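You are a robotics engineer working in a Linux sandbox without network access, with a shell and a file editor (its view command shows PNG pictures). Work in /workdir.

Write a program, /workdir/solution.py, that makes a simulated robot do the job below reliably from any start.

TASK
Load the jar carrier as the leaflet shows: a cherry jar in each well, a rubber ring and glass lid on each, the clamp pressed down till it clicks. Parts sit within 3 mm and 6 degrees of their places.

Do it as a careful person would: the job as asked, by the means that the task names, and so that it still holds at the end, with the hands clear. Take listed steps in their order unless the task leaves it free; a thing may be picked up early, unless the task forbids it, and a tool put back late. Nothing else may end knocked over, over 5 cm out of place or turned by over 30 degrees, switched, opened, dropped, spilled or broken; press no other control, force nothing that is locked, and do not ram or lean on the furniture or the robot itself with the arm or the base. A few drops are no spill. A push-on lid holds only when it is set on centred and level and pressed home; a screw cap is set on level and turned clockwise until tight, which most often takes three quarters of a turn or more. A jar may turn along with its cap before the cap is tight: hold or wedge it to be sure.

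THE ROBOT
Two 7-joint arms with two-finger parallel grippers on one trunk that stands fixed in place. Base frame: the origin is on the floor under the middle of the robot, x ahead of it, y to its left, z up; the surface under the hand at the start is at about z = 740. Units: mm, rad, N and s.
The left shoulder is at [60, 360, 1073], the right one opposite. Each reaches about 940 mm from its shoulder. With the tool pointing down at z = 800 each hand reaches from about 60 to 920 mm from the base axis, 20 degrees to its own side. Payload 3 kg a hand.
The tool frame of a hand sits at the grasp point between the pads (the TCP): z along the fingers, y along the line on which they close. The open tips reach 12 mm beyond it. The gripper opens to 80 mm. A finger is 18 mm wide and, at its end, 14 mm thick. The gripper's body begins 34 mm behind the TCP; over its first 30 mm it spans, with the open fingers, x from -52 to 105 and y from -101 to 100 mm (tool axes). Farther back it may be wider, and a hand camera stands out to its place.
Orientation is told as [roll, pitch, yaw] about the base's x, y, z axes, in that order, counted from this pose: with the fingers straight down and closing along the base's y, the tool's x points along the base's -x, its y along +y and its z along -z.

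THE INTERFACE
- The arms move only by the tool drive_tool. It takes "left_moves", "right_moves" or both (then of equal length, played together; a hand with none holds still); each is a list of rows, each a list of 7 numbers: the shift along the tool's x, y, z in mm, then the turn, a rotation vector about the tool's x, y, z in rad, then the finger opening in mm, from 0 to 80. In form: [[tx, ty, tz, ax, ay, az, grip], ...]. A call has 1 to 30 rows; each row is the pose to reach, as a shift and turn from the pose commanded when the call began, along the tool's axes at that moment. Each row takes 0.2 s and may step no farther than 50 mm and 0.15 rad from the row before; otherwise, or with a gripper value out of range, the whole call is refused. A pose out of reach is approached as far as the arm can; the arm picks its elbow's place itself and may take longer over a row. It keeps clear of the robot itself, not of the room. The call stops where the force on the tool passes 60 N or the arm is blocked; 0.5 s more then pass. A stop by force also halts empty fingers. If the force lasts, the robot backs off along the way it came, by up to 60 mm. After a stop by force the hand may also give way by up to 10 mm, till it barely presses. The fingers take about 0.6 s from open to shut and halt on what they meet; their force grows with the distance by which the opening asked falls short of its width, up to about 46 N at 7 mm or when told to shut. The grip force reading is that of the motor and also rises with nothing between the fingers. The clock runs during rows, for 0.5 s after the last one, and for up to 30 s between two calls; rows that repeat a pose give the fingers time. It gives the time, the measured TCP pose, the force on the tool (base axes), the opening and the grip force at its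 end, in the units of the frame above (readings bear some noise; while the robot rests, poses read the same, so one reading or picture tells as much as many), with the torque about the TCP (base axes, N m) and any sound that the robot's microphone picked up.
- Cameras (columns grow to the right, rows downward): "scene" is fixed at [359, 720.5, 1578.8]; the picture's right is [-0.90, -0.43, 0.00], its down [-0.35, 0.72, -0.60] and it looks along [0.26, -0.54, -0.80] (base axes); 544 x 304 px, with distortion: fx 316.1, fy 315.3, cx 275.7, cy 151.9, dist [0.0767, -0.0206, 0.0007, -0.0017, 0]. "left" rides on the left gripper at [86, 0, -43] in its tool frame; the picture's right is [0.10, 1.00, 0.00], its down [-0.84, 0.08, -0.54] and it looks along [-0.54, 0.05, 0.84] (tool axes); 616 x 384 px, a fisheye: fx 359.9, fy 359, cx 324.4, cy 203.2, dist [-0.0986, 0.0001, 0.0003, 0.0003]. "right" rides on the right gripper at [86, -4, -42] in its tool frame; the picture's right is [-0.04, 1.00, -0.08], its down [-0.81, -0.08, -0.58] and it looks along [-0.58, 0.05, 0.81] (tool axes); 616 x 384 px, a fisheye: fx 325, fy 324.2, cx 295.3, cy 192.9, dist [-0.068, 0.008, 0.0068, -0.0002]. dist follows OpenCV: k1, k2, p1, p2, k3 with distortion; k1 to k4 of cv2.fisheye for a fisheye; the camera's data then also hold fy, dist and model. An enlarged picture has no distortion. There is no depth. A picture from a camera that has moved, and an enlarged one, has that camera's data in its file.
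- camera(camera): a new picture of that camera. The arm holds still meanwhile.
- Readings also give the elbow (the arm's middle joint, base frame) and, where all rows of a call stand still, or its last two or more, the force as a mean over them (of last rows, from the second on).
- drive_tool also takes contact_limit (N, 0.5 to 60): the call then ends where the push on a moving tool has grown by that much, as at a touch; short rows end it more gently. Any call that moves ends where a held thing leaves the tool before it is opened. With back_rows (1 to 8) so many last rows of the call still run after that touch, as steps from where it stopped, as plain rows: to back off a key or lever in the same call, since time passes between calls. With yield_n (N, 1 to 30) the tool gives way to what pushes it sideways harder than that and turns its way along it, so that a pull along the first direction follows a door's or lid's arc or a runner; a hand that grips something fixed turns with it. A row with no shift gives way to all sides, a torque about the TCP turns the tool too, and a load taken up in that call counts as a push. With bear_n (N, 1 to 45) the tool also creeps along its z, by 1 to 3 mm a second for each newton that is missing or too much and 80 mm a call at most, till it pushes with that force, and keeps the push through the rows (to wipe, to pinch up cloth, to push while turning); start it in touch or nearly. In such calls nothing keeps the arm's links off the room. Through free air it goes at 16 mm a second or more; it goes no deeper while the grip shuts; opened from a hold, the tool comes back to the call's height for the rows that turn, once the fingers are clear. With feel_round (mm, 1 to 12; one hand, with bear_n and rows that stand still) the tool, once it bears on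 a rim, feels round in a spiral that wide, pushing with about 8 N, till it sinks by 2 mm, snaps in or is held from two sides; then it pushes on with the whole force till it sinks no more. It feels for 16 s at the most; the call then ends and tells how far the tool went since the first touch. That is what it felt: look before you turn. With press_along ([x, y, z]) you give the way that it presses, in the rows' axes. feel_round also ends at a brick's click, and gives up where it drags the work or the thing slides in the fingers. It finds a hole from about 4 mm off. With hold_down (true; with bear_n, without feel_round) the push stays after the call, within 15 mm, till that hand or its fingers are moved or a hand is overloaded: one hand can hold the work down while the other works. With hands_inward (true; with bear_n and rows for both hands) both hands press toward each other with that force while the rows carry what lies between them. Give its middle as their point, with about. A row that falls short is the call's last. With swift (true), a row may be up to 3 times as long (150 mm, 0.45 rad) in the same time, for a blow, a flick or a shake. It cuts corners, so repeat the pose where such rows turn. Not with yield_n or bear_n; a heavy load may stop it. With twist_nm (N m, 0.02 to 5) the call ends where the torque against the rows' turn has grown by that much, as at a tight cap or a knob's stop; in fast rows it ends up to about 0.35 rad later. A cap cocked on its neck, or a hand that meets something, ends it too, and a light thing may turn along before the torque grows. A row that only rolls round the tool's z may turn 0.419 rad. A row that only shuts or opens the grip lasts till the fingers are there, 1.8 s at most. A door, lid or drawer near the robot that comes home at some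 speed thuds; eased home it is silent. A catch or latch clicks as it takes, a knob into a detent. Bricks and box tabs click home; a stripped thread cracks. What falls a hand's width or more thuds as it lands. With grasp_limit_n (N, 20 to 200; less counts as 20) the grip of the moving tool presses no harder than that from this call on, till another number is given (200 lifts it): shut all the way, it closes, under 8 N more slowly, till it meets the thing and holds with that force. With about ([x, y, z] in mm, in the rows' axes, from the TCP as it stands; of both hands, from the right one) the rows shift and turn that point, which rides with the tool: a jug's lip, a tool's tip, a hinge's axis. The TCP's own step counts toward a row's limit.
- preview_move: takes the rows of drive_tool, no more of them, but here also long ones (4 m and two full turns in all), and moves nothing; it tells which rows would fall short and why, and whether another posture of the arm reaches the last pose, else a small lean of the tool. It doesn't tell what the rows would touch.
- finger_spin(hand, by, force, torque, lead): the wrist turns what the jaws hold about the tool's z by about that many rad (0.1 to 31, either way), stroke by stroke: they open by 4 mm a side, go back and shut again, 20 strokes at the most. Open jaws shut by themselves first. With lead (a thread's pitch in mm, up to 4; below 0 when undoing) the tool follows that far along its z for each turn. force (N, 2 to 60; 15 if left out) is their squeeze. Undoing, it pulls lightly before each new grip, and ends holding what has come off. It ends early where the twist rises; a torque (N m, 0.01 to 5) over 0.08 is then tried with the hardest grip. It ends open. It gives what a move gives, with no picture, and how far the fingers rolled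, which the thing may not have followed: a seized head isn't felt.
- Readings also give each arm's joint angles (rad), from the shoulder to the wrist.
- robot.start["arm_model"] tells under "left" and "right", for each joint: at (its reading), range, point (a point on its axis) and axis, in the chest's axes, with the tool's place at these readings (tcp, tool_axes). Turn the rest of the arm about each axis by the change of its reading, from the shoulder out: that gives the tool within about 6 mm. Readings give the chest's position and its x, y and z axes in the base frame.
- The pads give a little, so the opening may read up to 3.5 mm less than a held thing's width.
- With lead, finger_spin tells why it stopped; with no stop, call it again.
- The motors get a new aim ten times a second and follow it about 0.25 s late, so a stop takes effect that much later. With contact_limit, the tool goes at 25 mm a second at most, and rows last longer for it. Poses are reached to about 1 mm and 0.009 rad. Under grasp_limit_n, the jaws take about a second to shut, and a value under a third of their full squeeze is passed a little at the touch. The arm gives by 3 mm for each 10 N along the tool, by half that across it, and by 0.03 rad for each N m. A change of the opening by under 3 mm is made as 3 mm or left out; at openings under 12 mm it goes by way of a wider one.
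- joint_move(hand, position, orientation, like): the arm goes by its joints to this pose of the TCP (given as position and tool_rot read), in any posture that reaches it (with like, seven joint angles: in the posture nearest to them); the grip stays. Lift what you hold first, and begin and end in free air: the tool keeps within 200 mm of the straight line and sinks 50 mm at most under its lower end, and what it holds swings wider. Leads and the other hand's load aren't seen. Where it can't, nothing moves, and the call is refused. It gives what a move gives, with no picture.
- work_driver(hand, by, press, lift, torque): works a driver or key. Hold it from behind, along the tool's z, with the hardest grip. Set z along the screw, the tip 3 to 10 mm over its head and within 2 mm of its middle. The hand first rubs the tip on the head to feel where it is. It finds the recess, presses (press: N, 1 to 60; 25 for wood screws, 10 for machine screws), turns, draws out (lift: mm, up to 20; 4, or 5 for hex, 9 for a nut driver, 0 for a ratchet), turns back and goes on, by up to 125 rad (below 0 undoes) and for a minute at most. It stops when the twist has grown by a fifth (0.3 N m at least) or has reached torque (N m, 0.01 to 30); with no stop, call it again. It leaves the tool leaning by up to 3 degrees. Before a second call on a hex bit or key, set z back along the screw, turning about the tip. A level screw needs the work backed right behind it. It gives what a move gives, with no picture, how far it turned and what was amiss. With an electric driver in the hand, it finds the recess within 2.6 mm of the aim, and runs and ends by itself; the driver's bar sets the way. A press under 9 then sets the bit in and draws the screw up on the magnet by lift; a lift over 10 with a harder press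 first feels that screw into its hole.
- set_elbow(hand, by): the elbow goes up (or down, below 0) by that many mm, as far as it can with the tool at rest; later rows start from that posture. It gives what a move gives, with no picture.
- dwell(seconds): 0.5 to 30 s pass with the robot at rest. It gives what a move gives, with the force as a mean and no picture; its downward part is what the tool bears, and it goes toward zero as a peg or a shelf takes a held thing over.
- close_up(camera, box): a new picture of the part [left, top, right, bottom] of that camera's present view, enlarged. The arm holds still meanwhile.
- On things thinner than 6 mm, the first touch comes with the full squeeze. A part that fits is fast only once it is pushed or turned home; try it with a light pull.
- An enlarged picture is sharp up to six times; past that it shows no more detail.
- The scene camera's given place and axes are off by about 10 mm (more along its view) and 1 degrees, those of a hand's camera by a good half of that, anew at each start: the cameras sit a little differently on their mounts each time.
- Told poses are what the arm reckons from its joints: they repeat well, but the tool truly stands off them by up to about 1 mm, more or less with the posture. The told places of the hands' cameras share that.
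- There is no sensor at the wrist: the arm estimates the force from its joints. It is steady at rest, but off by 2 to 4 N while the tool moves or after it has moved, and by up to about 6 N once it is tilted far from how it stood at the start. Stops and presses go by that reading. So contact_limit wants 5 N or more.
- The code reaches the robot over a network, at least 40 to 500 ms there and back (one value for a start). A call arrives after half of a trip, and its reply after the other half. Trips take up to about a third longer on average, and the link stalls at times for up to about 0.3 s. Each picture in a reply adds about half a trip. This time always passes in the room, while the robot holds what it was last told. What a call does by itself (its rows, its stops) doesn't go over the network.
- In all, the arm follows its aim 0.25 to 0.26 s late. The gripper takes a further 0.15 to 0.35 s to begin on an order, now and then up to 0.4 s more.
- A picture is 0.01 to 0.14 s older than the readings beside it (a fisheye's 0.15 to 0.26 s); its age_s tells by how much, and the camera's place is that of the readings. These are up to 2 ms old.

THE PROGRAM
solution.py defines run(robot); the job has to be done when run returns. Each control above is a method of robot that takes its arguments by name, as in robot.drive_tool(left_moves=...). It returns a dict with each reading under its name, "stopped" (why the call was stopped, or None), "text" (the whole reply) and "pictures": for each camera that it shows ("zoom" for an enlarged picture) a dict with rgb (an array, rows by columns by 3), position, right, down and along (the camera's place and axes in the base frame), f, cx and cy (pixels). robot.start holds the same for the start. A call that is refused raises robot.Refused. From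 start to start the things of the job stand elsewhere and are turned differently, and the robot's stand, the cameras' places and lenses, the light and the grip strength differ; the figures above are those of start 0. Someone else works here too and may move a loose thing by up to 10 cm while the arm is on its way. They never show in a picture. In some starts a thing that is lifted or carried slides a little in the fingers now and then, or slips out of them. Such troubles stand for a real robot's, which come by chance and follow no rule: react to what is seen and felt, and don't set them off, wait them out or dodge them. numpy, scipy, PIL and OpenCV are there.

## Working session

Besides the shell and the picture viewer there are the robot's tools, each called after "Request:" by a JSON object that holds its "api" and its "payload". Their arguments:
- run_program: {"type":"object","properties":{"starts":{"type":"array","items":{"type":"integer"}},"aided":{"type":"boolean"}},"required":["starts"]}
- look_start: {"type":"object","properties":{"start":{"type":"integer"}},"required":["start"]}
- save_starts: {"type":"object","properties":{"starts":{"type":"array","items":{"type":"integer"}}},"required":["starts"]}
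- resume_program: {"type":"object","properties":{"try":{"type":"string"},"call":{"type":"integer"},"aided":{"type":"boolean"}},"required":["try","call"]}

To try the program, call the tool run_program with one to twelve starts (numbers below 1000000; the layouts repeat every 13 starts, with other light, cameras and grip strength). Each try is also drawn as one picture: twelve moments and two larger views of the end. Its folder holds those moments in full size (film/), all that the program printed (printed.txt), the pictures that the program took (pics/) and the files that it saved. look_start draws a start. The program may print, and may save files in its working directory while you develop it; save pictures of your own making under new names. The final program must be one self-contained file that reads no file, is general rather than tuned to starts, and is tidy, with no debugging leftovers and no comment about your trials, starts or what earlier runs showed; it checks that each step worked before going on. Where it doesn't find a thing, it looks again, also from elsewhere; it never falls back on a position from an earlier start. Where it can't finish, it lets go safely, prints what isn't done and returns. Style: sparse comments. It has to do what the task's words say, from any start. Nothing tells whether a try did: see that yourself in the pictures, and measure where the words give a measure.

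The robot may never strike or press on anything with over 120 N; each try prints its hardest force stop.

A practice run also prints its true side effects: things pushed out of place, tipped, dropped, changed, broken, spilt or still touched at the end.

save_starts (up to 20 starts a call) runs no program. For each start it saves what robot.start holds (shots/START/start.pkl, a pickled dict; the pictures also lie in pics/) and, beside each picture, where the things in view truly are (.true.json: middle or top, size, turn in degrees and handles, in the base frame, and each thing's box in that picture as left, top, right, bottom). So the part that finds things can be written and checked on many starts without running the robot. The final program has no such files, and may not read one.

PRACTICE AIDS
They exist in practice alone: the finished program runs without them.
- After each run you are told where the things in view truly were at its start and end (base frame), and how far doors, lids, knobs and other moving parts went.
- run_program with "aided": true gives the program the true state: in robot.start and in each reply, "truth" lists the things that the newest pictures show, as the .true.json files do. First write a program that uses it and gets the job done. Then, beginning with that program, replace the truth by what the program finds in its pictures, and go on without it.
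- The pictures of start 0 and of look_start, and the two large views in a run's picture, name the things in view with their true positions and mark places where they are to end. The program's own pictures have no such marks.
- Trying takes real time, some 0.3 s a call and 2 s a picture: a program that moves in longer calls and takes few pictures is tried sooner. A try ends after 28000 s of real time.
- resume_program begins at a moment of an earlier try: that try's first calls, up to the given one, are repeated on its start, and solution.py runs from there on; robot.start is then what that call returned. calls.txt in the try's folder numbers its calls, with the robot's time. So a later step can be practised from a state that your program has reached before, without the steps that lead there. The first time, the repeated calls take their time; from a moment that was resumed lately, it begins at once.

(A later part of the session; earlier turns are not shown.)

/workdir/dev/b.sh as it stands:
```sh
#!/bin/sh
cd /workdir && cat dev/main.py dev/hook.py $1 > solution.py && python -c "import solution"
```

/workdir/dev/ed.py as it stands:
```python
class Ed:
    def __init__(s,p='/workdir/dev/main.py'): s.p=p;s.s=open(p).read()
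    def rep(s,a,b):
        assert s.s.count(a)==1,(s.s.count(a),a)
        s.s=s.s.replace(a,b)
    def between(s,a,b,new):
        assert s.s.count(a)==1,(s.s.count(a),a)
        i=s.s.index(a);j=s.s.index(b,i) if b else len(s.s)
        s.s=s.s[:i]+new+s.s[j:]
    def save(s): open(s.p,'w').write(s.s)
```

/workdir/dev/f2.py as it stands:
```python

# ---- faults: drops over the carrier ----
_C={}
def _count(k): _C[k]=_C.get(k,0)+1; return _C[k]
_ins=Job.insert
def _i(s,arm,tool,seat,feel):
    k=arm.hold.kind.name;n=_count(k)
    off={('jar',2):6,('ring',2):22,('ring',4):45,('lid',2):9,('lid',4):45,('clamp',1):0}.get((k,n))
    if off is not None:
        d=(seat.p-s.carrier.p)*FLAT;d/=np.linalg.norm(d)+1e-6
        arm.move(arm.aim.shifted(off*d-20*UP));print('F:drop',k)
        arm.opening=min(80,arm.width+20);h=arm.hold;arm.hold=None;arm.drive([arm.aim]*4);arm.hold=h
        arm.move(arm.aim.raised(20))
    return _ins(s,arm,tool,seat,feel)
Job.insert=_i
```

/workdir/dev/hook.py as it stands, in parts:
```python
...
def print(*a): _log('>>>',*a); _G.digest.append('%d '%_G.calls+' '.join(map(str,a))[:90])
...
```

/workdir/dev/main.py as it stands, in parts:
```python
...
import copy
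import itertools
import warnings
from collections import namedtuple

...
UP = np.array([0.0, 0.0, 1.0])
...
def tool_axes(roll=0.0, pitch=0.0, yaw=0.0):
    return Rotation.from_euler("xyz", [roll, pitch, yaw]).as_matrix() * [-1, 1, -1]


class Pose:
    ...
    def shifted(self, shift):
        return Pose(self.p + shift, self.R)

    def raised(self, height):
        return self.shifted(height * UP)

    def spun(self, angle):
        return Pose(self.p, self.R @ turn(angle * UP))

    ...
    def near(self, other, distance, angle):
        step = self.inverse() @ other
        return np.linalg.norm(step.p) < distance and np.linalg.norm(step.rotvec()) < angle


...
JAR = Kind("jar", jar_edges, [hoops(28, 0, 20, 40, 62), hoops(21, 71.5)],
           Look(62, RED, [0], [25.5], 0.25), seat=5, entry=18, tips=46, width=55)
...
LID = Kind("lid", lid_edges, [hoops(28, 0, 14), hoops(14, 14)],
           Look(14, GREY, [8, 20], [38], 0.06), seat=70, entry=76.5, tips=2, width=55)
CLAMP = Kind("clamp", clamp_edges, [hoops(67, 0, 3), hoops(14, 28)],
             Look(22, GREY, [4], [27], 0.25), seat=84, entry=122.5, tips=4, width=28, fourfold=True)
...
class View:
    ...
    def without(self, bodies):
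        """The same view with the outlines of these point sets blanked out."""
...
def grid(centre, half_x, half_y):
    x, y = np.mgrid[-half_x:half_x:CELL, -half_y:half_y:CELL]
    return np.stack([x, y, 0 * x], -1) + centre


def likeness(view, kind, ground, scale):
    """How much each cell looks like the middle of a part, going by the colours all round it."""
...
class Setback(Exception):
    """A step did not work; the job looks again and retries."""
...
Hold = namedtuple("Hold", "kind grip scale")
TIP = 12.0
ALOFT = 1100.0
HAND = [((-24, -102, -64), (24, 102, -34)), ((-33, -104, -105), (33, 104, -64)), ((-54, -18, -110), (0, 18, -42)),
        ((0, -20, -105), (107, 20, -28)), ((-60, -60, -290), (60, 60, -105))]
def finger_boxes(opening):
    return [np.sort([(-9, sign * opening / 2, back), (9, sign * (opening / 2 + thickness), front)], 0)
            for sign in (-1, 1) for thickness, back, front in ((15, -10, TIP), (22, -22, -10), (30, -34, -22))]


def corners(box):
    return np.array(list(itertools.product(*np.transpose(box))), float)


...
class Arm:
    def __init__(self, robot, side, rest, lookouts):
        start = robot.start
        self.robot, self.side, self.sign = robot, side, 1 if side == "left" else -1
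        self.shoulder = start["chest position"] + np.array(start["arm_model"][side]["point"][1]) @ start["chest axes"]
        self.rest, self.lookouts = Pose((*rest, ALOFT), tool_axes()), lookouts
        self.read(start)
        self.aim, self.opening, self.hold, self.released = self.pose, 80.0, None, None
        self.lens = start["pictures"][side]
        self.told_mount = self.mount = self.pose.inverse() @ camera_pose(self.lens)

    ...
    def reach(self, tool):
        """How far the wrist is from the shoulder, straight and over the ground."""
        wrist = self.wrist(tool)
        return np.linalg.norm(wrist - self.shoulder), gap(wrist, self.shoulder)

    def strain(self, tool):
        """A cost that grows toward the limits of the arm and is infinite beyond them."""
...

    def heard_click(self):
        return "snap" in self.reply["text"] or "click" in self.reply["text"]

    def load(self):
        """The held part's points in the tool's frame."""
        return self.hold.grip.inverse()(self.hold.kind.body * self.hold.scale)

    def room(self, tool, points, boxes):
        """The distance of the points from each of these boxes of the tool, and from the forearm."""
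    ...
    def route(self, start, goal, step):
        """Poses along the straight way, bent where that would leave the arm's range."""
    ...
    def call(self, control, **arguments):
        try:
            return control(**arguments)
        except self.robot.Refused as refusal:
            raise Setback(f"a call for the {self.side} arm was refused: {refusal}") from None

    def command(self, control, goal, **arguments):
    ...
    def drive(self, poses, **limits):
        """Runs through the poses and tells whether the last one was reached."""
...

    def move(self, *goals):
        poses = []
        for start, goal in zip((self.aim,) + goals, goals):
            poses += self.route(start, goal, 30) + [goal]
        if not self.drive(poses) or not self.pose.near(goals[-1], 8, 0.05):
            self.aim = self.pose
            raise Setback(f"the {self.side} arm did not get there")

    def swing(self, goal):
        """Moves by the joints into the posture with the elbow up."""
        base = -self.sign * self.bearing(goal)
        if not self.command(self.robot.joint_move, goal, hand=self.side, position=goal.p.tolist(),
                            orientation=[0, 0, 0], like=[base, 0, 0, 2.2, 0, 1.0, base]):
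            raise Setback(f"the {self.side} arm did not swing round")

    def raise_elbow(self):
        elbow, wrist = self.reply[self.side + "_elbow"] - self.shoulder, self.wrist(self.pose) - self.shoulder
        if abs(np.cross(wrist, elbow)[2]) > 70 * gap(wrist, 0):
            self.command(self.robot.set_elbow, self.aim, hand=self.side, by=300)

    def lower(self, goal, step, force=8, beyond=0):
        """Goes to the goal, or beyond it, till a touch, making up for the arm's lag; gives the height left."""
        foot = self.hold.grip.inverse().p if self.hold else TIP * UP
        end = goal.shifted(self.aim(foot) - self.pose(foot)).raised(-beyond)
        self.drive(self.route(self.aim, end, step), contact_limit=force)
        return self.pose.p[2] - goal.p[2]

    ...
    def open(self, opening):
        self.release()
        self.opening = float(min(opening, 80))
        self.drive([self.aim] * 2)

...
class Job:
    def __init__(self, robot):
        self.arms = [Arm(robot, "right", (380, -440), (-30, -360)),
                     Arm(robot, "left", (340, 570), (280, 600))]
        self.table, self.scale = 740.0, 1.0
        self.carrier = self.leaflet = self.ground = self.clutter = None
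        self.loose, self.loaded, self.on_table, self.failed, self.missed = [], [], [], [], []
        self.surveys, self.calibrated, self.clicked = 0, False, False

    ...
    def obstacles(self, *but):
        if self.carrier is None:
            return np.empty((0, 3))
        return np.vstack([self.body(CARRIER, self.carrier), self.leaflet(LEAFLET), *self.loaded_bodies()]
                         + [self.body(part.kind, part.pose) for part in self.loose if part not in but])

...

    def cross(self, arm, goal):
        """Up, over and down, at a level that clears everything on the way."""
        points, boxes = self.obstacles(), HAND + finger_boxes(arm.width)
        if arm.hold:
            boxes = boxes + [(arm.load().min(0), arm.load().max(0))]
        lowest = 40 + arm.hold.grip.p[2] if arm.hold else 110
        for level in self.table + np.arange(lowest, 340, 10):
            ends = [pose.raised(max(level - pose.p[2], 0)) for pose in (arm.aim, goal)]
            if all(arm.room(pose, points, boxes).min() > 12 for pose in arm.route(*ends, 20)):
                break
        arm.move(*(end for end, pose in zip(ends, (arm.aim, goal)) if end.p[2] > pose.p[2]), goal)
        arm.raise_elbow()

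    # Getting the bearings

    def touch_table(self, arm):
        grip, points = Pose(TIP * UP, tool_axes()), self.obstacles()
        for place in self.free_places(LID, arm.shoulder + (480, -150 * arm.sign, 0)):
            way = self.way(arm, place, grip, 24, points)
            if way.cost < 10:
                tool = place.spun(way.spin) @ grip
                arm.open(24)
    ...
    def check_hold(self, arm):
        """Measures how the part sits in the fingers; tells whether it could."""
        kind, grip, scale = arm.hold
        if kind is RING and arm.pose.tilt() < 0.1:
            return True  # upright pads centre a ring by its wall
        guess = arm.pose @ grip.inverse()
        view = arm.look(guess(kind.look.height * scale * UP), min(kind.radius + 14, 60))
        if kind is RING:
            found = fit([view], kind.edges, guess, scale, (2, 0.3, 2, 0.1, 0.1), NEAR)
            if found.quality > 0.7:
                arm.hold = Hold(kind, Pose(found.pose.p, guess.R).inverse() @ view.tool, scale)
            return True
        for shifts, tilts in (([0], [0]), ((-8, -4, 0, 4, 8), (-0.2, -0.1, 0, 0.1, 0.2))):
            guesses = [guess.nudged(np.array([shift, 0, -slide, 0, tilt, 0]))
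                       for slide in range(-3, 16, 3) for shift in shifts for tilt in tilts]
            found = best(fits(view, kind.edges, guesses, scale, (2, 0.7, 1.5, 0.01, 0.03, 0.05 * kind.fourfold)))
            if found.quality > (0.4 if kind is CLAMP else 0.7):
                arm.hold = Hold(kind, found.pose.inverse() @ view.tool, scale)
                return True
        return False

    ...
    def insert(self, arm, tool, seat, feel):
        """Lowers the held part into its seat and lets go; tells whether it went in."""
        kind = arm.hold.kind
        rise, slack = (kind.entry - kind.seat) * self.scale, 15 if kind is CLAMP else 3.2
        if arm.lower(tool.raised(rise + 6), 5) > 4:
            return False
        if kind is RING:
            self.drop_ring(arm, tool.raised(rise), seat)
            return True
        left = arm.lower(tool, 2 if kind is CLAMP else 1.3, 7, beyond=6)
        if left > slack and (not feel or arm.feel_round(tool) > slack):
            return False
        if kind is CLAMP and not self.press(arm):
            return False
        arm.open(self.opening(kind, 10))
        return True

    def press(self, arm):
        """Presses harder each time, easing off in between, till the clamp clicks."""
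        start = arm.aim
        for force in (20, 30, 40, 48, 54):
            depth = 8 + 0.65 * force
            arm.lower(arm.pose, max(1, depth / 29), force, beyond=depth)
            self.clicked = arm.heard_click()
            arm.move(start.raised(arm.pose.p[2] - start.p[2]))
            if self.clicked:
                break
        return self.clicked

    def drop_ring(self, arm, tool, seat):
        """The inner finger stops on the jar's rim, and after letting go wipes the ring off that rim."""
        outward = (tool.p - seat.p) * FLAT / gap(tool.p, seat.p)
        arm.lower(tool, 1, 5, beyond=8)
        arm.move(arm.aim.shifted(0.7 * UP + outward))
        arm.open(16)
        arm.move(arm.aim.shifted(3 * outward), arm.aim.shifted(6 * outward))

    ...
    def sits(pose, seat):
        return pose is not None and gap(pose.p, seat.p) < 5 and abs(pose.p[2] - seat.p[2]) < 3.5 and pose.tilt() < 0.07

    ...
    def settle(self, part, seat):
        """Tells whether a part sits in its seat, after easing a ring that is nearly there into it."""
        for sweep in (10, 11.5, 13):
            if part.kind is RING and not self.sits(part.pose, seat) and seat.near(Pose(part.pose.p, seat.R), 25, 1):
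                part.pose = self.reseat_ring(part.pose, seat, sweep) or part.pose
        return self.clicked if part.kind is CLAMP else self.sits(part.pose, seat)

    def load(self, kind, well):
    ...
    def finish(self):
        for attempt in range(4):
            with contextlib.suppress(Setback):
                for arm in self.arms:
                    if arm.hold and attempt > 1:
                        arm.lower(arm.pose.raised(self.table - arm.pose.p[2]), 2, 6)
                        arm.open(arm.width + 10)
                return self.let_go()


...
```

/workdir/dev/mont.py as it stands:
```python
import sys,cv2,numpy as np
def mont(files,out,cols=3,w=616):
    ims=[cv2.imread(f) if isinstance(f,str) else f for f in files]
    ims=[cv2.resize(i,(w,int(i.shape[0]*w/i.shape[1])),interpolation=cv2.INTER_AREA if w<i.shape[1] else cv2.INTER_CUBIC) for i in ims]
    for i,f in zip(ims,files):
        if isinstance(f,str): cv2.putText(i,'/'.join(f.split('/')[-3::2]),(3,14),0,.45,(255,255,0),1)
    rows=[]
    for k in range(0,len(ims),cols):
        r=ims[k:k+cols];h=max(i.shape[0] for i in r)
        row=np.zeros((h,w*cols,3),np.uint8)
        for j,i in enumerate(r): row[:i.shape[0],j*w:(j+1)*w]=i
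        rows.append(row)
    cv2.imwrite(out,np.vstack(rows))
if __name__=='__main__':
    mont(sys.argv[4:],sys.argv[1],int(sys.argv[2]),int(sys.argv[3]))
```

View /workdir/pics/show.png

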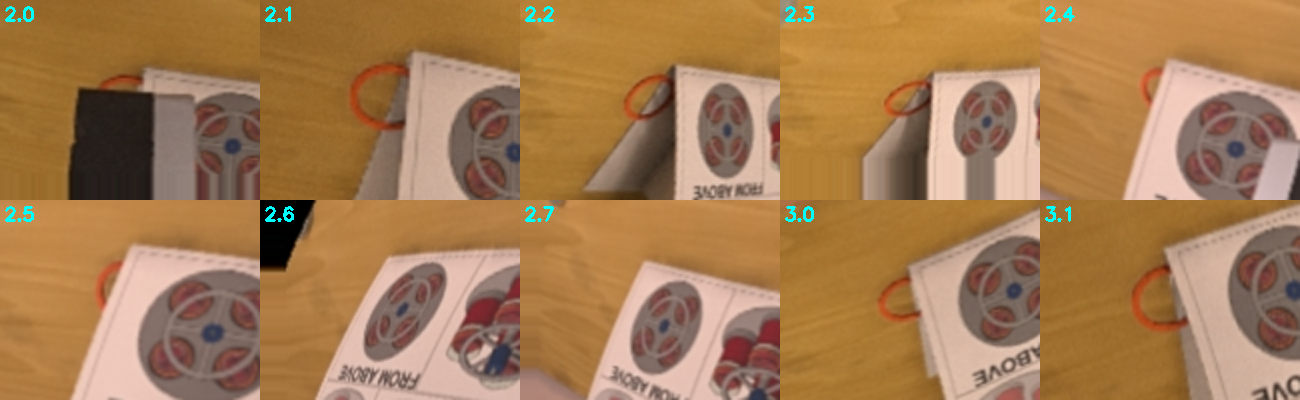

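```bash
cd /workdir/dev; cat > e5.py <<'EOF'
from ed import Ed
e=Ed()
e.rep('''import itertools
''','''import itertools
import re
''')
e.rep('''TIP = 12.0
''','''TIP = 12.0
SLIDE = 18.0  # how far a part may slide down in the fingers
''')
e.rep('''        self.aim, self.opening, self.hold, self.released = self.pose, 80.0, None, None
''','''        self.aim, self.opening = self.pose, 80.0
        self.hold, self.released, self.clicked = None, None, False
''')
e.between('''    def heard_click(self):''','''    def load(self):''','')
e.rep('''            return control(**arguments)
        except self.robot.Refused as refusal:
            raise Setback(f"a call for the {self.side} arm was refused: {refusal}") from None
''','''            reply = control(**arguments)
        except self.robot.Refused as refusal:
            raise Setback(f"a call for the {self.side} arm was refused: {refusal}") from None
        for sound in re.findall("snap|click|pop", reply["text"].partition("heard")[2]):
            self.clicked = sound != "pop"
        return reply
''')
e.between('''    def move(self, *goals):''','''    def swing(self, goal):''','''    def follow(self, poses):
        if not self.drive(poses + poses[-1:]) or not self.pose.near(poses[-1], 8, 0.05):
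            self.aim = self.pose
            raise Setback(f"the {self.side} arm did not get there")

    def move(self, goal):
        self.follow(self.route(self.aim, goal, 30))

''')
e.rep('''        arm.move(arm.aim.shifted(3 * outward), arm.aim.shifted(6 * outward))''','''        arm.follow([arm.aim.shifted(distance * outward) for distance in (3, 3, 6)])''')
e.between('''    def cross(self, arm, goal):''','''    # Getting the bearings''','''    def cross(self, arm, goal):
        """Up, over and down; a held part stays as low as the things on its way allow."""
        points, boxes = self.obstacles(), HAND + finger_boxes(arm.width)
        if arm.hold:
            boxes = boxes + [(arm.load().min(0), arm.load().max(0) + SLIDE * UP)]
        poses, levels = [arm.aim] + arm.route(arm.aim, goal, 26), []
        for pose in poses:
            level = self.table + 40 + arm.hold.grip.p[2] if arm.hold else max(self.table + 110, pose.p[2])
            while level < self.table + 340 and arm.room(pose.levelled(level), points, boxes).min() < 12:
                level += 10
            levels.append(level)
        levels[0], levels[-1] = max(levels[0], arm.aim.p[2]), max(levels[-1], goal.p[2])
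        rows = np.arange(len(poses))
        levels = np.max(levels - 25 * np.maximum(np.abs(rows - rows[:, None]) - 1, 0), 1)
        path = [pose.levelled(level) for pose, level in zip(poses, levels)]
        arm.follow(arm.route(arm.aim, path[0], 30) + path + path[-1:] + arm.route(path[-1], goal, 30))
        arm.raise_elbow()

''')
e.rep('''    def spun(self, angle):''','''    def levelled(self, level):
        return self.raised(level - self.p[2])

    def spun(self, angle):''')
e.rep('''        self.surveys, self.calibrated, self.clicked = 0, False, False''','''        self.surveys, self.calibrated = 0, False''')
e.rep('''            self.clicked = arm.heard_click()
            arm.move(start.raised(arm.pose.p[2] - start.p[2]))
            if self.clicked:
                break
        return self.clicked''','''            arm.move(start.levelled(arm.pose.p[2]))
            if arm.clicked:
                break
        return arm.clicked''')
e.rep('''        if arm.lower(tool.raised(rise + 6), 5) > 4:
            return False''','''        arm.clicked = False
        if arm.lower(tool.raised(rise + 6), 5) > 4:
            return False''')
e.rep('''        return self.clicked if part.kind is CLAMP else self.sits(part.pose, seat)''','''        return any(arm.clicked for arm in self.arms) if part.kind is CLAMP else self.sits(part.pose, seat)''')
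e.rep('''for slide in range(-3, 16, 3) for''','''for slide in np.arange(-3, SLIDE + 4, 3) for''')
e.rep('''arm.lower(arm.pose.raised(self.table - arm.pose.p[2]), 2, 6)''','''arm.lower(arm.pose.levelled(self.table), 2, 6)''')
e.save()
EOF
python e5.py && rm e5.py; grep -n "\.move(" main.py | cut -c1-120; cd ../runs; grep -B1 -A2 'pick jar\[32[01]. 36' 019_start108/log.txt 015_start4/log.txt | cut -c1-150; grep -h 'left the tool' 01[6-9]*/log.txt | cut -c1-40 | tr '\n' ' '
```

```text
813:                    arm.move(tool.raised(100))
941:                arm.move(arm.aim.raised(clearance if left > -3.5 else -left))
946:        arm.move(arm.aim.raised(15))
987:        arm.move(arm.aim.raised(70))
1030:            arm.move(start.levelled(arm.pose.p[2]))
1039:        arm.move(arm.aim.shifted(0.7 * UP + outward))
1055:                    arm.move(arm.aim.raised(90 if kind is CLAMP else 65))
1089:        arm.move(arm.aim.raised(65))
019_start108/log.txt-   fit 74 inspect jar q 0.98 moved [1.4 1.2 0.4] at [321.4 363.7 778.4] tilt 0.0
019_start108/log.txt:[74 147s] pick jar[321. 364. 742.] left cost 12 lean 14
019_start108/log.txt-   lower 76 left 25.5 xy [ 0.1 -0.2] z 85.4 F [0.6, 1.9, -2.0] stopped in row 4 (
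019_start108/log.txt->>> Setback: the fingers did not get round the jar
   ! 107 stopped in row 4 (left hand): t    ! 209 stopped in row 6 (right hand):     ! 306 stopped in row 5 (right hand):     ! 188 stopped in row 2 (left hand): t    ! 310 stopped in row 2 (left hand): t    ! 278 stopped in row 4 (left hand): t    ! 117 stopped in row 4 (left hand): t    ! 152 stopped in row 1 (left hand): t    ! 337 stopped in row 2 (left hand): t    ! 426 stopped in row 2 (left hand): t    ! 164 stopped in row 3 (left hand): t    ! 207 stopped in row 14 (right hand):    ! 87 stopped in row 2 (left hand): th 
```

```bash
cd /workdir/runs; grep 'stock jar\|pick jar' 019_start108/log.txt | cut -c1-90; grep 'pick jar' 015_start4/log.txt; cd ../dev; sed -i "s/off={('jar',2):6,/off={/" f2.py; sh b.sh dev/f2.py
```

```text
   stock jar(327,585) jar(665,440) jar(327,365) jar(392,442) clamp(487,585) ring(552,-60) 
   stock jar(660,437) jar(317,575) jar(320,362) jar(385,440) clamp(480,582) ring(545,-60) 
[74 147s] pick jar[321. 364. 742.] left cost 12 lean 14
   stock jar(660,435) jar(387,437) jar(317,422) jar(322,575) clamp(482,582) ring(667,-105)
[104 195s] pick jar[388. 440. 742.] left cost 0 lean 0
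[119 221s] pick jar[657. 437. 742.] left cost 0 lean 0
[134 246s] pick jar[319. 426. 742.] left cost 14 lean 14
[149 275s] pick jar[322. 577. 742.] left cost 0 lean 0
[74 165s] pick jar[322. 365. 743.] left cost 12 lean 14
[89 194s] pick jar[388. 442. 743.] left cost 0 lean 0
[104 221s] pick jar[657. 438. 743.] left cost 2 lean 0
[119 252s] pick jar[322. 577. 743.] left cost 0 lean 0
```

Request:
{"api": "run_program", "payload": {"starts": [4,7], "aided": true}}

```text
start 4: the program ran to its end; ended at 1550 s after 706 calls; force stops 0; side effects: none; picture: runs/020_start4/film.png
truly, at the start (base frame, mm): jar carrier middle [516.0, 239.0, 803.0], turned -83.0 degrees; cherry jar middle [322.0, 365.0, 778.0], turned 159.0 degrees; rubber ring middle [548.0, -60.0, 743.0], turned -13.0 degrees; glass lid middle [389.0, 111.0, 749.0], turned 60.0 degrees; cherry jar middle [388.0, 441.0, 778.0], turned 7.0 degrees; rubber ring middle [860.0, -23.0, 743.0], turned 64.0 degrees; glass lid middle [544.0, -166.0, 749.0], turned -144.0 degrees; cherry jar middle [322.0, 577.0, 778.0], turned -4.0 degrees; rubber ring middle [669.0, -104.0, 743.0], turned 138.0 degrees; glass lid middle [454.0, -42.0, 749.0], turned 157.0 degrees; cherry jar middle [657.0, 438.0, 778.0], turned -21.0 degrees; rubber ring middle [330.0, 220.0, 743.0], turned 68.0 degrees; glass lid middle [715.0, 82.0, 749.0], turned -162.0 degrees; lid clamp middle [481.0, 581.0, 756.0], turned 172.0 degrees; ring stand middle [519.0, 53.0, 752.0], turned 101.0 degrees; leaflet middle [870.0, 302.0, 865.0], turned -76.0 degrees
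truly, at the end (base frame, mm): jar carrier middle [517.0, 237.0, 803.0], turned -83.0 degrees; cherry jar middle [566.0, 199.0, 783.0], turned 165.0 degrees; rubber ring middle [556.0, 286.0, 810.0], turned -93.0 degrees; glass lid middle [567.0, 200.0, 819.0], turned 64.0 degrees; cherry jar middle [556.0, 286.0, 783.0], turned -90.0 degrees; rubber ring middle [480.0, 188.0, 810.0], turned 51.0 degrees; glass lid middle [470.0, 276.0, 819.0], turned -124.0 degrees; cherry jar middle [469.0, 276.0, 783.0], turned -102.0 degrees; rubber ring middle [469.0, 276.0, 810.0], turned 68.0 degrees; glass lid middle [480.0, 188.0, 819.0], turned -121.0 degrees; cherry jar middle [479.0, 188.0, 783.0], turned 105.0 degrees; rubber ring middle [567.0, 200.0, 810.0], turned 72.0 degrees; glass lid middle [556.0, 286.0, 819.0], turned 48.0 degrees; lid clamp middle [517.0, 237.0, 841.0], turned 97.0 degrees
160 F:drop ring; 162 Setback: the ring is not in the fingers; 198 Setback: the ring is not in the fingers; 257 F:drop ring; 259 Setback: the ring is not in the fingers; 287 Setback: the ring is not where it was; 346 Setback: no ring is in sight; 382 Setback: the ring is not in the fingers; 437 slid lid [ 0.3  0.8 -4. ]; 458 F:drop lid; 460 Setback: the lid is not in the fingers; 491 Setback: the lid is not where it was; 533 F:drop lid; 535 Setback: the lid is not in the fingers; 648 F:drop clamp; 650 Setback: the clamp is not in the fingers; 702 The carrier is loaded and the clamp has clicked.

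start 7: the program ran to its end; ended at 746 s after 346 calls; force stops 0; side effects: none; picture: runs/020_start7/film.png
truly, at the start (base frame, mm): jar carrier middle [686.0, 148.0, 796.0], turned -99.0 degrees; cherry jar middle [511.0, 238.0, 769.0], turned -55.0 degrees; rubber ring middle [826.0, -26.0, 732.0], turned 172.0 degrees; glass lid middle [665.0, -277.0, 738.0], turned -23.0 degrees; cherry jar middle [522.0, 376.0, 769.0], turned 118.0 degrees; rubber ring middle [760.0, -110.0, 732.0], turned -80.0 degrees; glass lid middle [482.0, -119.0, 738.0], turned -64.0 degrees; cherry jar middle [636.0, 355.0, 769.0], turned -84.0 degrees; rubber ring middle [717.0, -206.0, 732.0], turned -141.0 degrees; glass lid middle [656.0, -116.0, 738.0], turned -106.0 degrees; cherry jar middle [556.0, 508.0, 769.0], turned 40.0 degrees; rubber ring middle [842.0, -198.0, 732.0], turned -126.0 degrees; glass lid middle [568.0, -239.0, 738.0], turned 99.0 degrees; lid clamp middle [889.0, 432.0, 745.0], turned 2.0 degrees; ring stand middle [630.0, -11.0, 742.0], turned -94.0 degrees
truly, at the end (base frame, mm): jar carrier middle [686.0, 148.0, 796.0], turned -99.0 degrees; cherry jar middle [740.0, 188.0, 774.0], turned -64.0 degrees; rubber ring middle [740.0, 188.0, 804.0], turned 159.0 degrees; glass lid middle [665.0, -277.0, 738.0], turned -23.0 degrees; cherry jar middle [647.0, 202.0, 774.0], turned -161.0 degrees; rubber ring middle [767.0, 34.0, 737.0], turned -131.0 degrees; glass lid middle [482.0, -119.0, 738.0], turned -64.0 degrees; cherry jar middle [725.0, 94.0, 774.0], turned -168.0 degrees; rubber ring middle [717.0, -206.0, 732.0], turned -141.0 degrees; glass lid middle [656.0, -116.0, 738.0], turned -106.0 degrees; cherry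 jar middle [632.0, 109.0, 774.0], turned 107.0 degrees; rubber ring middle [842.0, -198.0, 732.0], turned -126.0 degrees; glass lid middle [568.0, -239.0, 738.0], turned 99.0 degrees; lid clamp middle [889.0, 432.0, 745.0], turned 2.0 degrees
182 F:drop ring; 184 Setback: the ring is not in the fingers; 216 Setback: something is in the way above the ring; 246 Setback: something is in the way above the ring; 281 Setback: something is in the way above the ring; 312 Setback: something is in the way above the ring; 342 Setback: something is in the way above the ring; 342 Stopped after too many setbacks. Not loaded: 3 x ring, 4 x lid, 1 x clamp.
```

```bash
cd /workdir/runs; sed -n '/F:drop/,$p' 020_start7/log.txt | grep -v 'take_stock\|check_carrier\|] load' | cut -c1-140 | head -16; echo; for r in '/^\[1[89][0-9] /,/^\[23[0-9] /' '/^\[28[0-9] /,/^\[41[0-9] /' '/^\[48[0-9] /,/^\[52[0-9] /'; do sed -n "${r}p" 020_start4/log.txt | grep -v 'take_stock\|check_carrier\|] load' | sed 's/clamp([^ ]* //; s/ carrier(.*//' | cut -c1-130 | head -24; echo --; done
```

```text
>>> F:drop ring
>>> Setback: the ring is not in the fingers
   stock ring(737,77)/50 clamp(887,430)/2 ring(842,-195)/3 ring(715,-207)/2 ring(767,37)/2 lid(652,-117)/3 lid(662,-275)/3 lid(565,-240)/3 l
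   fit 212 inspect ring q 0.99 moved [  8.1   0.5 -18.9] err [-0.9  0.  -0.2] tilt 10.5/170
   fit 215 inspect ring q 0.32 moved [ 2.1  0.1 -0.8] err [ 1.1 -0.2 -6.1] tilt 0.0/170
   fit 215 inspect ring q 0.99 moved [ 0.7 -0.2 -0.1] err [-0.2 -0.2 -2.4] tilt 10.1/170
[215 459s] pick ring[766.  35. 733.] left cost 48 lean 0
   lower 216 left 5.6 xy [ 0.8 -0.1] z 34.0 F [0.0, 0.7, -1.4] stopped in row 12 
>>> Setback: something is in the way above the ring
   stock clamp(887,430)/2 ring(842,-197)/0 ring(765,37)/3 ring(712,-205)/4 lid(567,-237)/1 lid(652,-115)/3 lid(662,-272)/5 lid(480,-117)/2 c
   fit 245 inspect ring q 0.34 moved [-2.4 -0.1 -0.5] err [-3.4  3.4 -5.7] tilt 0.0/170
   fit 245 inspect ring q 0.97 moved [-0.6 -3.  -5.1] err [-1.6  0.8 -2.4] tilt 9.9/170
[245 522s] pick ring[764.  34. 733.] left cost 52 lean 0
   lower 246 left 5.8 xy [0.8 0.3] z 34.0 F [1.7, 0.2, -1.1] stopped in row 11 
>>> Setback: something is in the way above the ring
   stock clamp(887,430)/2 ring(842,-195)/3 ring(715,-205)/2 ring(767,35)/1 lid(650,-117)/6 lid(565,-237)/3 lid(660,-275)/5 lid(482,-120)/1 c

   stock ring(567,307)/44 ring(670,-105)/1 ring(860,-25)/2 lid(715,80)/2 lid(542,-167)/2 lid(390,110)/1 lid(455,-42)/1
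   fit 190 inspect ring q 0.95 moved [-0.  -1.  -0.2] err [0.7 1.  0.8] tilt 0.1/180
   fit 193 inspect ring q 0.98 moved [-0.7 -0.4  0.2] err [0.1 0.6 1.2] tilt 0.0/180
[193 419s] pick ring[591. 346. 743.] left cost 47 lean 0
   lower 195 left -0.4 xy [0.3 0. ] z 11.7 F [-0.8, 0.8, -1.6] stopped in row 11 
   ! 197 stopped in row 2 (left hand): the held thing left the tool; the commanded pose is now the measured one []
>>> Setback: the ring is not in the fingers
   stock ring(587,340)/3 ring(860,-22)/0 ring(670,-105)/1 lid(390,112)/1 lid(545,-165)/1 lid(712,80)/3 lid(452,-42)/1
   fit 226 inspect ring q 0.94 moved [3.3 4.1 0.5] err [0.8 1.1 1.5] tilt 0.0/180
   fit 229 inspect ring q 0.97 moved [-0.6 -0.3  0.4] err [0.2 0.8 1.5] tilt 0.0/180
[229 499s] pick ring[590. 344. 743.] left cost 17 lean 0
   lower 231 left -0.6 xy [-0.1 -0. ] z 11.5 F [-0.1, 1.0, -0.8] stopped in row 14 
   -> w 6.1 rot [  -0.1   -0.  -150.1]
[234 511s] put left 0
--
   stock ring(451,154)/16 ring(860,-22)/0 lid(452,-42)/1 lid(542,-167)/2 lid(715,82)/0 lid(390,110)/1
   fit 287 inspect ring q 0.28 moved [-1.5  2.8  0.9] err [ 9.2 12.3 -1. ] tilt 2.1/90
>>> Setback: the ring is not where it was
   stock ring(860,-22)/0 lid(712,80)/3 lid(542,-167)/2 lid(390,110)/1 lid(455,-42)/1
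   fit 318 inspect ring q 1.00 moved [ 1.  -0.3 -0.3] err [1.  0.2 0.7] tilt 0.0/0
[318 693s] pick ring[861. -23. 743.] right cost 59 lean 29
   lower 320 left 1.0 xy [0.2 0.1] z 15.4 F [-0.3, -0.2, -0.2] stopped in row 13 
   -> w 3.8 rot [ -0.2  28.8 194.8]
[323 704s] set_down right 
   fit 325 check_hold ring q 1.00 moved [ 1.1 -0.  -1.7] err [0.5 0.7 1.4] tilt 5.4/5
   lower 326 left -1.1 xy [ 0.7 -0.1] z 16.2 F [0.1, -0.4, 0.0] stopped in row 23 
   fit 331 inspect ring q 1.00 moved [ 0.9 -0.5 -0.2] err [ 0.9 -0.5  0.9] tilt 0.0/0
[331 720s] pick ring[766. -30. 743.] right cost 2 lean 0
   lower 333 left 0.6 xy [0.4 0. ] z 12.7 F [1.0, 0.2, -0.7] stopped in row 13 
   -> w 5.7 rot [ -0.2   0.3 179.8]
[336 732s] put right 2
   elbow 338 right [0.422, 0.707, 0.546] [0.511, 0.675, 0.44]
   ! 338 None ['right hand out of reach, approached as far as the arm can: row 1']
   fit 339 check_seat jar q 0.97 moved [ 1.5  0.5 -0.4] err [1.4 0.7 0.2] tilt 0.0/0
   lower 341 left -0.7 xy [0.7 0.3] z 88.9 F [-0.2, 0.0, 0.0] stopped in row 11 
   fit 346 check_seated ring q 0.94 moved [-0.2 -0.1 -0.1] err [0.2 0.7 0. ] tilt 0.2/0
>>> Setback: no ring is in sight
   stock ring(437,147)/5 lid(545,-167)/1 lid(390,110)/1 lid(712,80)/3 lid(452,-42)/1
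   fit 374 inspect ring q 0.64 moved [-4.5 -3.6 -0.5] err [ 0.  -1.1 -2.4] tilt 0.0/176
--
   stock lid(561,294)/85 lid(542,-167)/2 lid(455,-42)/1 lid(572,372)/7
   fit 488 inspect lid q 0.60 moved [ 4.  -1.4 -8.7] err [-11.1 -85.4  39.8] tilt 9.5/180
   fit 491 inspect lid q 0.53 moved [-3.5  0.3 -1.9] err [-13.5 -86.1  14.7] tilt 4.2/180
>>> Setback: the lid is not where it was
   stock lid(545,-167)/1 lid(452,-42)/1 lid(575,372)/6
   fit 519 inspect lid q 0.99 moved [1.2 7.5 0.9] err [0.2 1.  1.5] tilt 0.0/180
[519 1136s] pick lid[576. 380. 743.] left cost 1 lean 0
   lower 521 left -0.5 xy [ 0.  -0.4] z 11.5 F [-0.5, 0.5, -0.7] stopped in row 25 
   -> w 55.5 rot [   0.1    0.  -104.8]
[524 1149s] put left 0
--
```

```bash
cd /workdir/runs; sed -n '/^\[524 /,/^\[62[0-9] /p' 020_start4/log.txt | grep 'fit .* lid\|F:\|Setback' | cut -c1-130; grep 'fit 3[78][0-9]\|lower 3[78]\|fit 41[0-9]' 020_start4/log.txt | cut -c1-130; cd ../dev; python off.py 4 320 020_start4:287,374,519,530,434,442 020_start7:215
```

```text
   fit 526 check_hold lid q 0.97 moved [-0.9 -0.5  1.3] err [-1.4  0.1  0.8] tilt 0.7/180
   fit 531 check_hold lid q 0.98 moved [-0.2  0.3 -0.3] err [-1.4  0.4  0.4] tilt 0.4/180
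>>> F:drop lid
>>> Setback: the lid is not in the fingers
   fit 566 inspect lid q 0.95 moved [ 0.  -0.6 -0.3] err [0.1 0.9 0.3] tilt 1.0/0
   fit 569 inspect lid q 0.99 moved [0.4 0.3 0.2] err [0.7 1.2 0.8] tilt 0.0/0
   fit 576 check_hold lid q 0.84 moved [-0.8 -1.2  0.2] err [-0.3  0.3  0.3] tilt 0.8/0
   fit 582 check_seated lid q 0.89 moved [ 0.6  1.3 -0.5] err [0.6 0.9 1. ] tilt 0.1/0
   fit 585 inspect lid q 0.98 moved [-0.7  2.1  0.4] err [0.3 1.6 0.9] tilt 0.0/0
   fit 592 check_hold lid q 0.91 moved [0.5 0.2 0.4] err [0.2 0.9 0.9] tilt 1.3/0
   fit 598 check_seated lid q 0.82 moved [-0.3 -0.4 -0.7] err [-0.6  0.5  0.6] tilt 0.3/0
   fit 604 inspect lid q 0.98 moved [ 1.   1.2 -0.3] err [-0.5 -0.3  0.3] tilt 0.0/0
   fit 611 check_hold lid q 1.00 moved [ 0.3 -0.4 -2. ] err [ 0.8 -0.2  0.1] tilt 1.1/0
   fit 620 inspect lid q 0.99 moved [-3.7 -5.3  0.3] err [-0.7  0.7  0.8] tilt 0.0/0
   fit 374 inspect ring q 0.64 moved [-4.5 -3.6 -0.5] err [ 0.  -1.1 -2.4] tilt 0.0/176
   fit 374 inspect ring q 0.91 moved [ 0.7 -4.6 -5.9] err [-0.3 -0.2  0.1] tilt 4.7/176
   fit 377 inspect ring q 0.58 moved [-1.4  1.   0.1] err [-2.1  0.4 -1.9] tilt 0.0/176
   fit 377 inspect ring q 0.84 moved [-1.3  0.4 -1.5] err [-1.6  0.2 -0.4] tilt 4.3/176
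   lower 379 left -0.3 xy [ 0.2 -0.7] z 11.7 F [1.1, 0.8, -1.7] stopped in row 14 
   fit 389 check_carrier carrier q 0.94 moved [-0.3  0.3  0.3] err [0.4 0.2 1.7] tilt 0.0/0 dyaw -0.3
   fit 410 inspect ring q 0.90 moved [-3.3 -0.4  0.5] err [-0.3  1.6  1.5] tilt 0.0/180
   fit 417 check_seat jar q 0.98 moved [0.2 0.6 0.2] err [-0.3  0.3  0.7] tilt 0.0/0
```

View /workdir/pics/show.png

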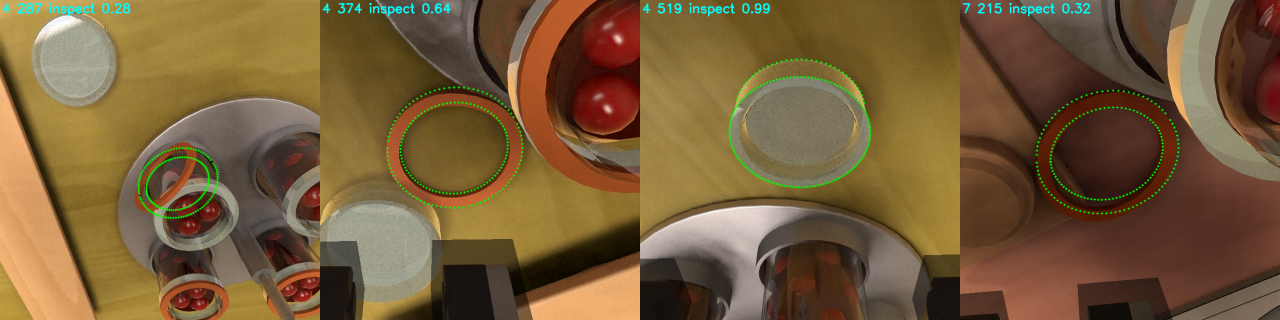

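Request:
{"api": "save_starts", "payload": {"starts": [200,201,202,203,204,205,206,207,208,209,210,211,212,213,214,215,216,217,218,219]}}

```text
shots/200: start.pkl, pics/000_scene.true.json, pics/000_right.true.json, pics/000_left.true.json
shots/201: start.pkl, pics/000_scene.true.json, pics/000_right.true.json, pics/000_left.true.json
shots/202: start.pkl, pics/000_scene.true.json, pics/000_right.true.json, pics/000_left.true.json
shots/203: start.pkl, pics/000_scene.true.json, pics/000_right.true.json, pics/000_left.true.json
shots/204: start.pkl, pics/000_scene.true.json, pics/000_right.true.json, pics/000_left.true.json
shots/205: start.pkl, pics/000_scene.true.json, pics/000_right.true.json, pics/000_left.true.json
shots/206: start.pkl, pics/000_scene.true.json, pics/000_right.true.json, pics/000_left.true.json
shots/207: start.pkl, pics/000_scene.true.json, pics/000_right.true.json, pics/000_left.true.json
shots/208: start.pkl, pics/000_scene.true.json, pics/000_right.true.json, pics/000_left.true.json
shots/209: start.pkl, pics/000_scene.true.json, pics/000_right.true.json, pics/000_left.true.json
shots/210: start.pkl, pics/000_scene.true.json, pics/000_right.true.json, pics/000_left.true.json
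shots/211: start.pkl, pics/000_scene.true.json, pics/000_right.true.json, pics/000_left.true.json
shots/212: start.pkl, pics/000_scene.true.json, pics/000_right.true.json, pics/000_left.true.json
shots/213: start.pkl, pics/000_scene.true.json, pics/000_right.true.json, pics/000_left.true.json
shots/214: start.pkl, pics/000_scene.true.json, pics/000_right.true.json, pics/000_left.true.json
shots/215: start.pkl, pics/000_scene.true.json, pics/000_right.true.json, pics/000_left.true.json
shots/216: start.pkl, pics/000_scene.true.json, pics/000_right.true.json, pics/000_left.true.json
shots/217: start.pkl, pics/000_scene.true.json, pics/000_right.true.json, pics/000_left.true.json
shots/218: start.pkl, pics/000_scene.true.json, pics/000_right.true.json, pics/000_left.true.json
shots/219: start.pkl, pics/000_scene.true.json, pics/000_right.true.json, pics/000_left.true.json
```

Request:
{"api": "save_starts", "payload": {"starts": [500220,500221,500222,500223,500224,500225,500226,500227,500228,500229,500230,500231,500232,900233,900234,900235,900236,900237,900238,900239]}}

```text
shots/500220: start.pkl, pics/000_scene.true.json, pics/000_right.true.json, pics/000_left.true.json
shots/500221: start.pkl, pics/000_scene.true.json, pics/000_right.true.json, pics/000_left.true.json
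shots/500222: start.pkl, pics/000_scene.true.json, pics/000_right.true.json, pics/000_left.true.json
shots/500223: start.pkl, pics/000_scene.true.json, pics/000_right.true.json, pics/000_left.true.json
shots/500224: start.pkl, pics/000_scene.true.json, pics/000_right.true.json, pics/000_left.true.json
shots/500225: start.pkl, pics/000_scene.true.json, pics/000_right.true.json, pics/000_left.true.json
shots/500226: start.pkl, pics/000_scene.true.json, pics/000_right.true.json, pics/000_left.true.json
shots/500227: start.pkl, pics/000_scene.true.json, pics/000_right.true.json, pics/000_left.true.json
shots/500228: start.pkl, pics/000_scene.true.json, pics/000_right.true.json, pics/000_left.true.json
shots/500229: start.pkl, pics/000_scene.true.json, pics/000_right.true.json, pics/000_left.true.json
shots/500230: start.pkl, pics/000_scene.true.json, pics/000_right.true.json, pics/000_left.true.json
shots/500231: start.pkl, pics/000_scene.true.json, pics/000_right.true.json, pics/000_left.true.json
shots/500232: start.pkl, pics/000_scene.true.json, pics/000_right.true.json, pics/000_left.true.json
shots/900233: start.pkl, pics/000_scene.true.json, pics/000_right.true.json, pics/000_left.true.json
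shots/900234: start.pkl, pics/000_scene.true.json, pics/000_right.true.json, pics/000_left.true.json
shots/900235: start.pkl, pics/000_scene.true.json, pics/000_right.true.json, pics/000_left.true.json
shots/900236: start.pkl, pics/000_scene.true.json, pics/000_right.true.json, pics/000_left.true.json
shots/900237: start.pkl, pics/000_scene.true.json, pics/000_right.true.json, pics/000_left.true.json
shots/900238: start.pkl, pics/000_scene.true.json, pics/000_right.true.json, pics/000_left.true.json
shots/900239: start.pkl, pics/000_scene.true.json, pics/000_right.true.json, pics/000_left.true.json
```

```bash
cd /workdir; python - <<'EOF'
import json,glob,os,collections
n=collections.Counter();sz=[]
for s in sorted(map(int,os.listdir('shots'))):
    T={}
    for f in glob.glob(f'shots/{s}/pics/*.true.json'):
        for t in json.load(open(f))['things']: T[(t['name'],tuple(t.get('centre',t.get('top'))))]=t
    for (k,c),t in T.items():
        n[k]+=1
        if k!='leaflet' and t['tilt']>2: print(s,s%13,k,c,t['tilt'])
        if k=='jar carrier': sz.append((t['size'][0],t['foot_top_z'][0],s))
print(n,min(sz),max(sz),min(z[1] for z in sz),max(z[1] for z in sz))
EOF
```

```text
0 0 rubber ring (497.0, -17.0, 746.0) 11
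3 3 ring stand (554.0, 115.0, 741.0) 180
4 4 ring stand (519.0, 53.0, 752.0) 180
6 6 ring stand (506.0, 112.0, 753.0) 180
13 0 rubber ring (497.0, -17.0, 746.0) 11
16 3 ring stand (554.0, 115.0, 741.0) 180
17 4 ring stand (519.0, 53.0, 752.0) 180
19 6 ring stand (506.0, 112.0, 753.0) 180
201 6 ring stand (506.0, 112.0, 753.0) 180
208 0 rubber ring (497.0, -17.0, 746.0) 11
211 3 ring stand (554.0, 115.0, 741.0) 180
212 4 ring stand (519.0, 53.0, 752.0) 180
214 6 ring stand (506.0, 112.0, 753.0) 180
500220 6 ring stand (506.0, 112.0, 753.0) 180
500227 0 rubber ring (497.0, -17.0, 746.0) 11
500230 3 ring stand (554.0, 115.0, 741.0) 180
500231 4 ring stand (519.0, 53.0, 752.0) 180
900237 0 rubber ring (497.0, -17.0, 746.0) 11
Counter({'cherry jar': 240, 'rubber ring': 240, 'glass lid': 240, 'jar carrier': 60, 'lid clamp': 60, 'ring stand': 60, 'leaflet': 32}) (188.0, 734.0, 8) (215.0, 730.0, 500221) 730.0 749.0
```

```bash
cd /workdir/dev; cat > t_cov.py <<'EOF'
from off import *
def cover(s,poses,ahead,yaw,kind):
    job=Job(types.SimpleNamespace(start=pickle.load(open(f'/workdir/shots/{s}/start.pkl','rb'))));V=[]
    for arm in job.arms:
        for x,y,p in poses(*arm.lookouts):
            v=View(arm,arm.lens);v.tool=Pose((x+ahead,y,1120),tool_axes(0,p,yaw))
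            if arm.strain(v.tool)>0: print('strain',arm.side,x,y,p,arm.reach(v.tool))
            V.append(v.without(v.tool(corners(b+[[-2],[2]])) for b in finger_boxes(80)))
    g=grid((660,180,745),560,780)
    return g,sum(np.isfinite(likeness(v,kind,g,1.03)) for v in V)
A=lambda i,o:((400,i,.2),(560,i,0),(560,o,0),(420,o,.15))
B=lambda i,o:((400,i,.33),(560,i,0),(560,o,0),(400,o,.33))
for name,P in (('now',A),('new',B)):
  for kind in(JAR,LID):
    C=[cover(s,P,0,0,kind) for s in (0,3,6,201)];g=C[0][0];c=np.min([c for _,c in C],0)
    print(name,kind.name,'y=-550..900 step 50')
    for x in (200,230,260,290,320,360,450,550,650,750,850,950):
        i=np.argmin(abs(g[:,0,0]-x));print(x,''.join(str(c[i,np.argmin(abs(g[0,:,1]-y))]) for y in range(-550,901,50)),end=' | ' if x not in(290,550,950) else '\n')
EOF
python t_cov.py
```

```text
now jar y=-550..900 step 50
200 000000000000000000000000000000 | 230 000001000000000000000000000000 | 260 000011110000100010000000000000 | 290 000111111211121111100011100000
320 111111223332222222221111110001 | 360 112222223333322333322222211111 | 450 122223233333333333332222221111 | 550 333444555666666666655444433222
650 344444456666667555665433443322 | 750 344335554445677654445443334222 | 850 233344454455566544334443433222 | 950 333322344222244322123322122211
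now lid y=-550..900 step 50
200 000000000000000000000000000000 | 230 000010000000000000000000000000 | 260 000111110100000011100000000000 | 290 001111112221121111110001110000
320 111111223333322322121111111000 | 360 122222233333333333332211111111 | 450 122222333333344433333222222111 | 550 334445556667777655555543333322
650 344455566666787765666544443332 | 750 444455556456677654445544334322 | 850 343554554555566555545454443232 | 950 334444455434455544444433322221
new jar y=-550..900 step 50
200 000011000011000001000000000000 | 230 111111122222111222110001100000 | 260 112222223333322222221111110011 | 290 112222223333323333322222211111
320 112222223333333333332222211111 | 360 112222233333333333332222211111 | 450 122223333333333333332222221111 | 550 333444555666666666655444433222
650 234433445444666554453433343211 | 750 322334443444556333333232222211 | 850 222233333344444433333332222221 | 950 222222233222244322123222122111
new lid y=-550..900 step 50
200 001111101011100111110000000000 | 230 111112223222222221110000111000 | 260 122222233333333322221211111111 | 290 122222233333343333332222221111
320 122222233333343333333222221111 | 360 122222333333343333333222221111 | 450 222223333333444433333232222111 | 550 334445556667777655555543333322
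650 244434555545677644455443343221 | 750 323344444445556443334443223222 | 850 222333334444444443333332222221 | 950 223333334334444334333322322221
```

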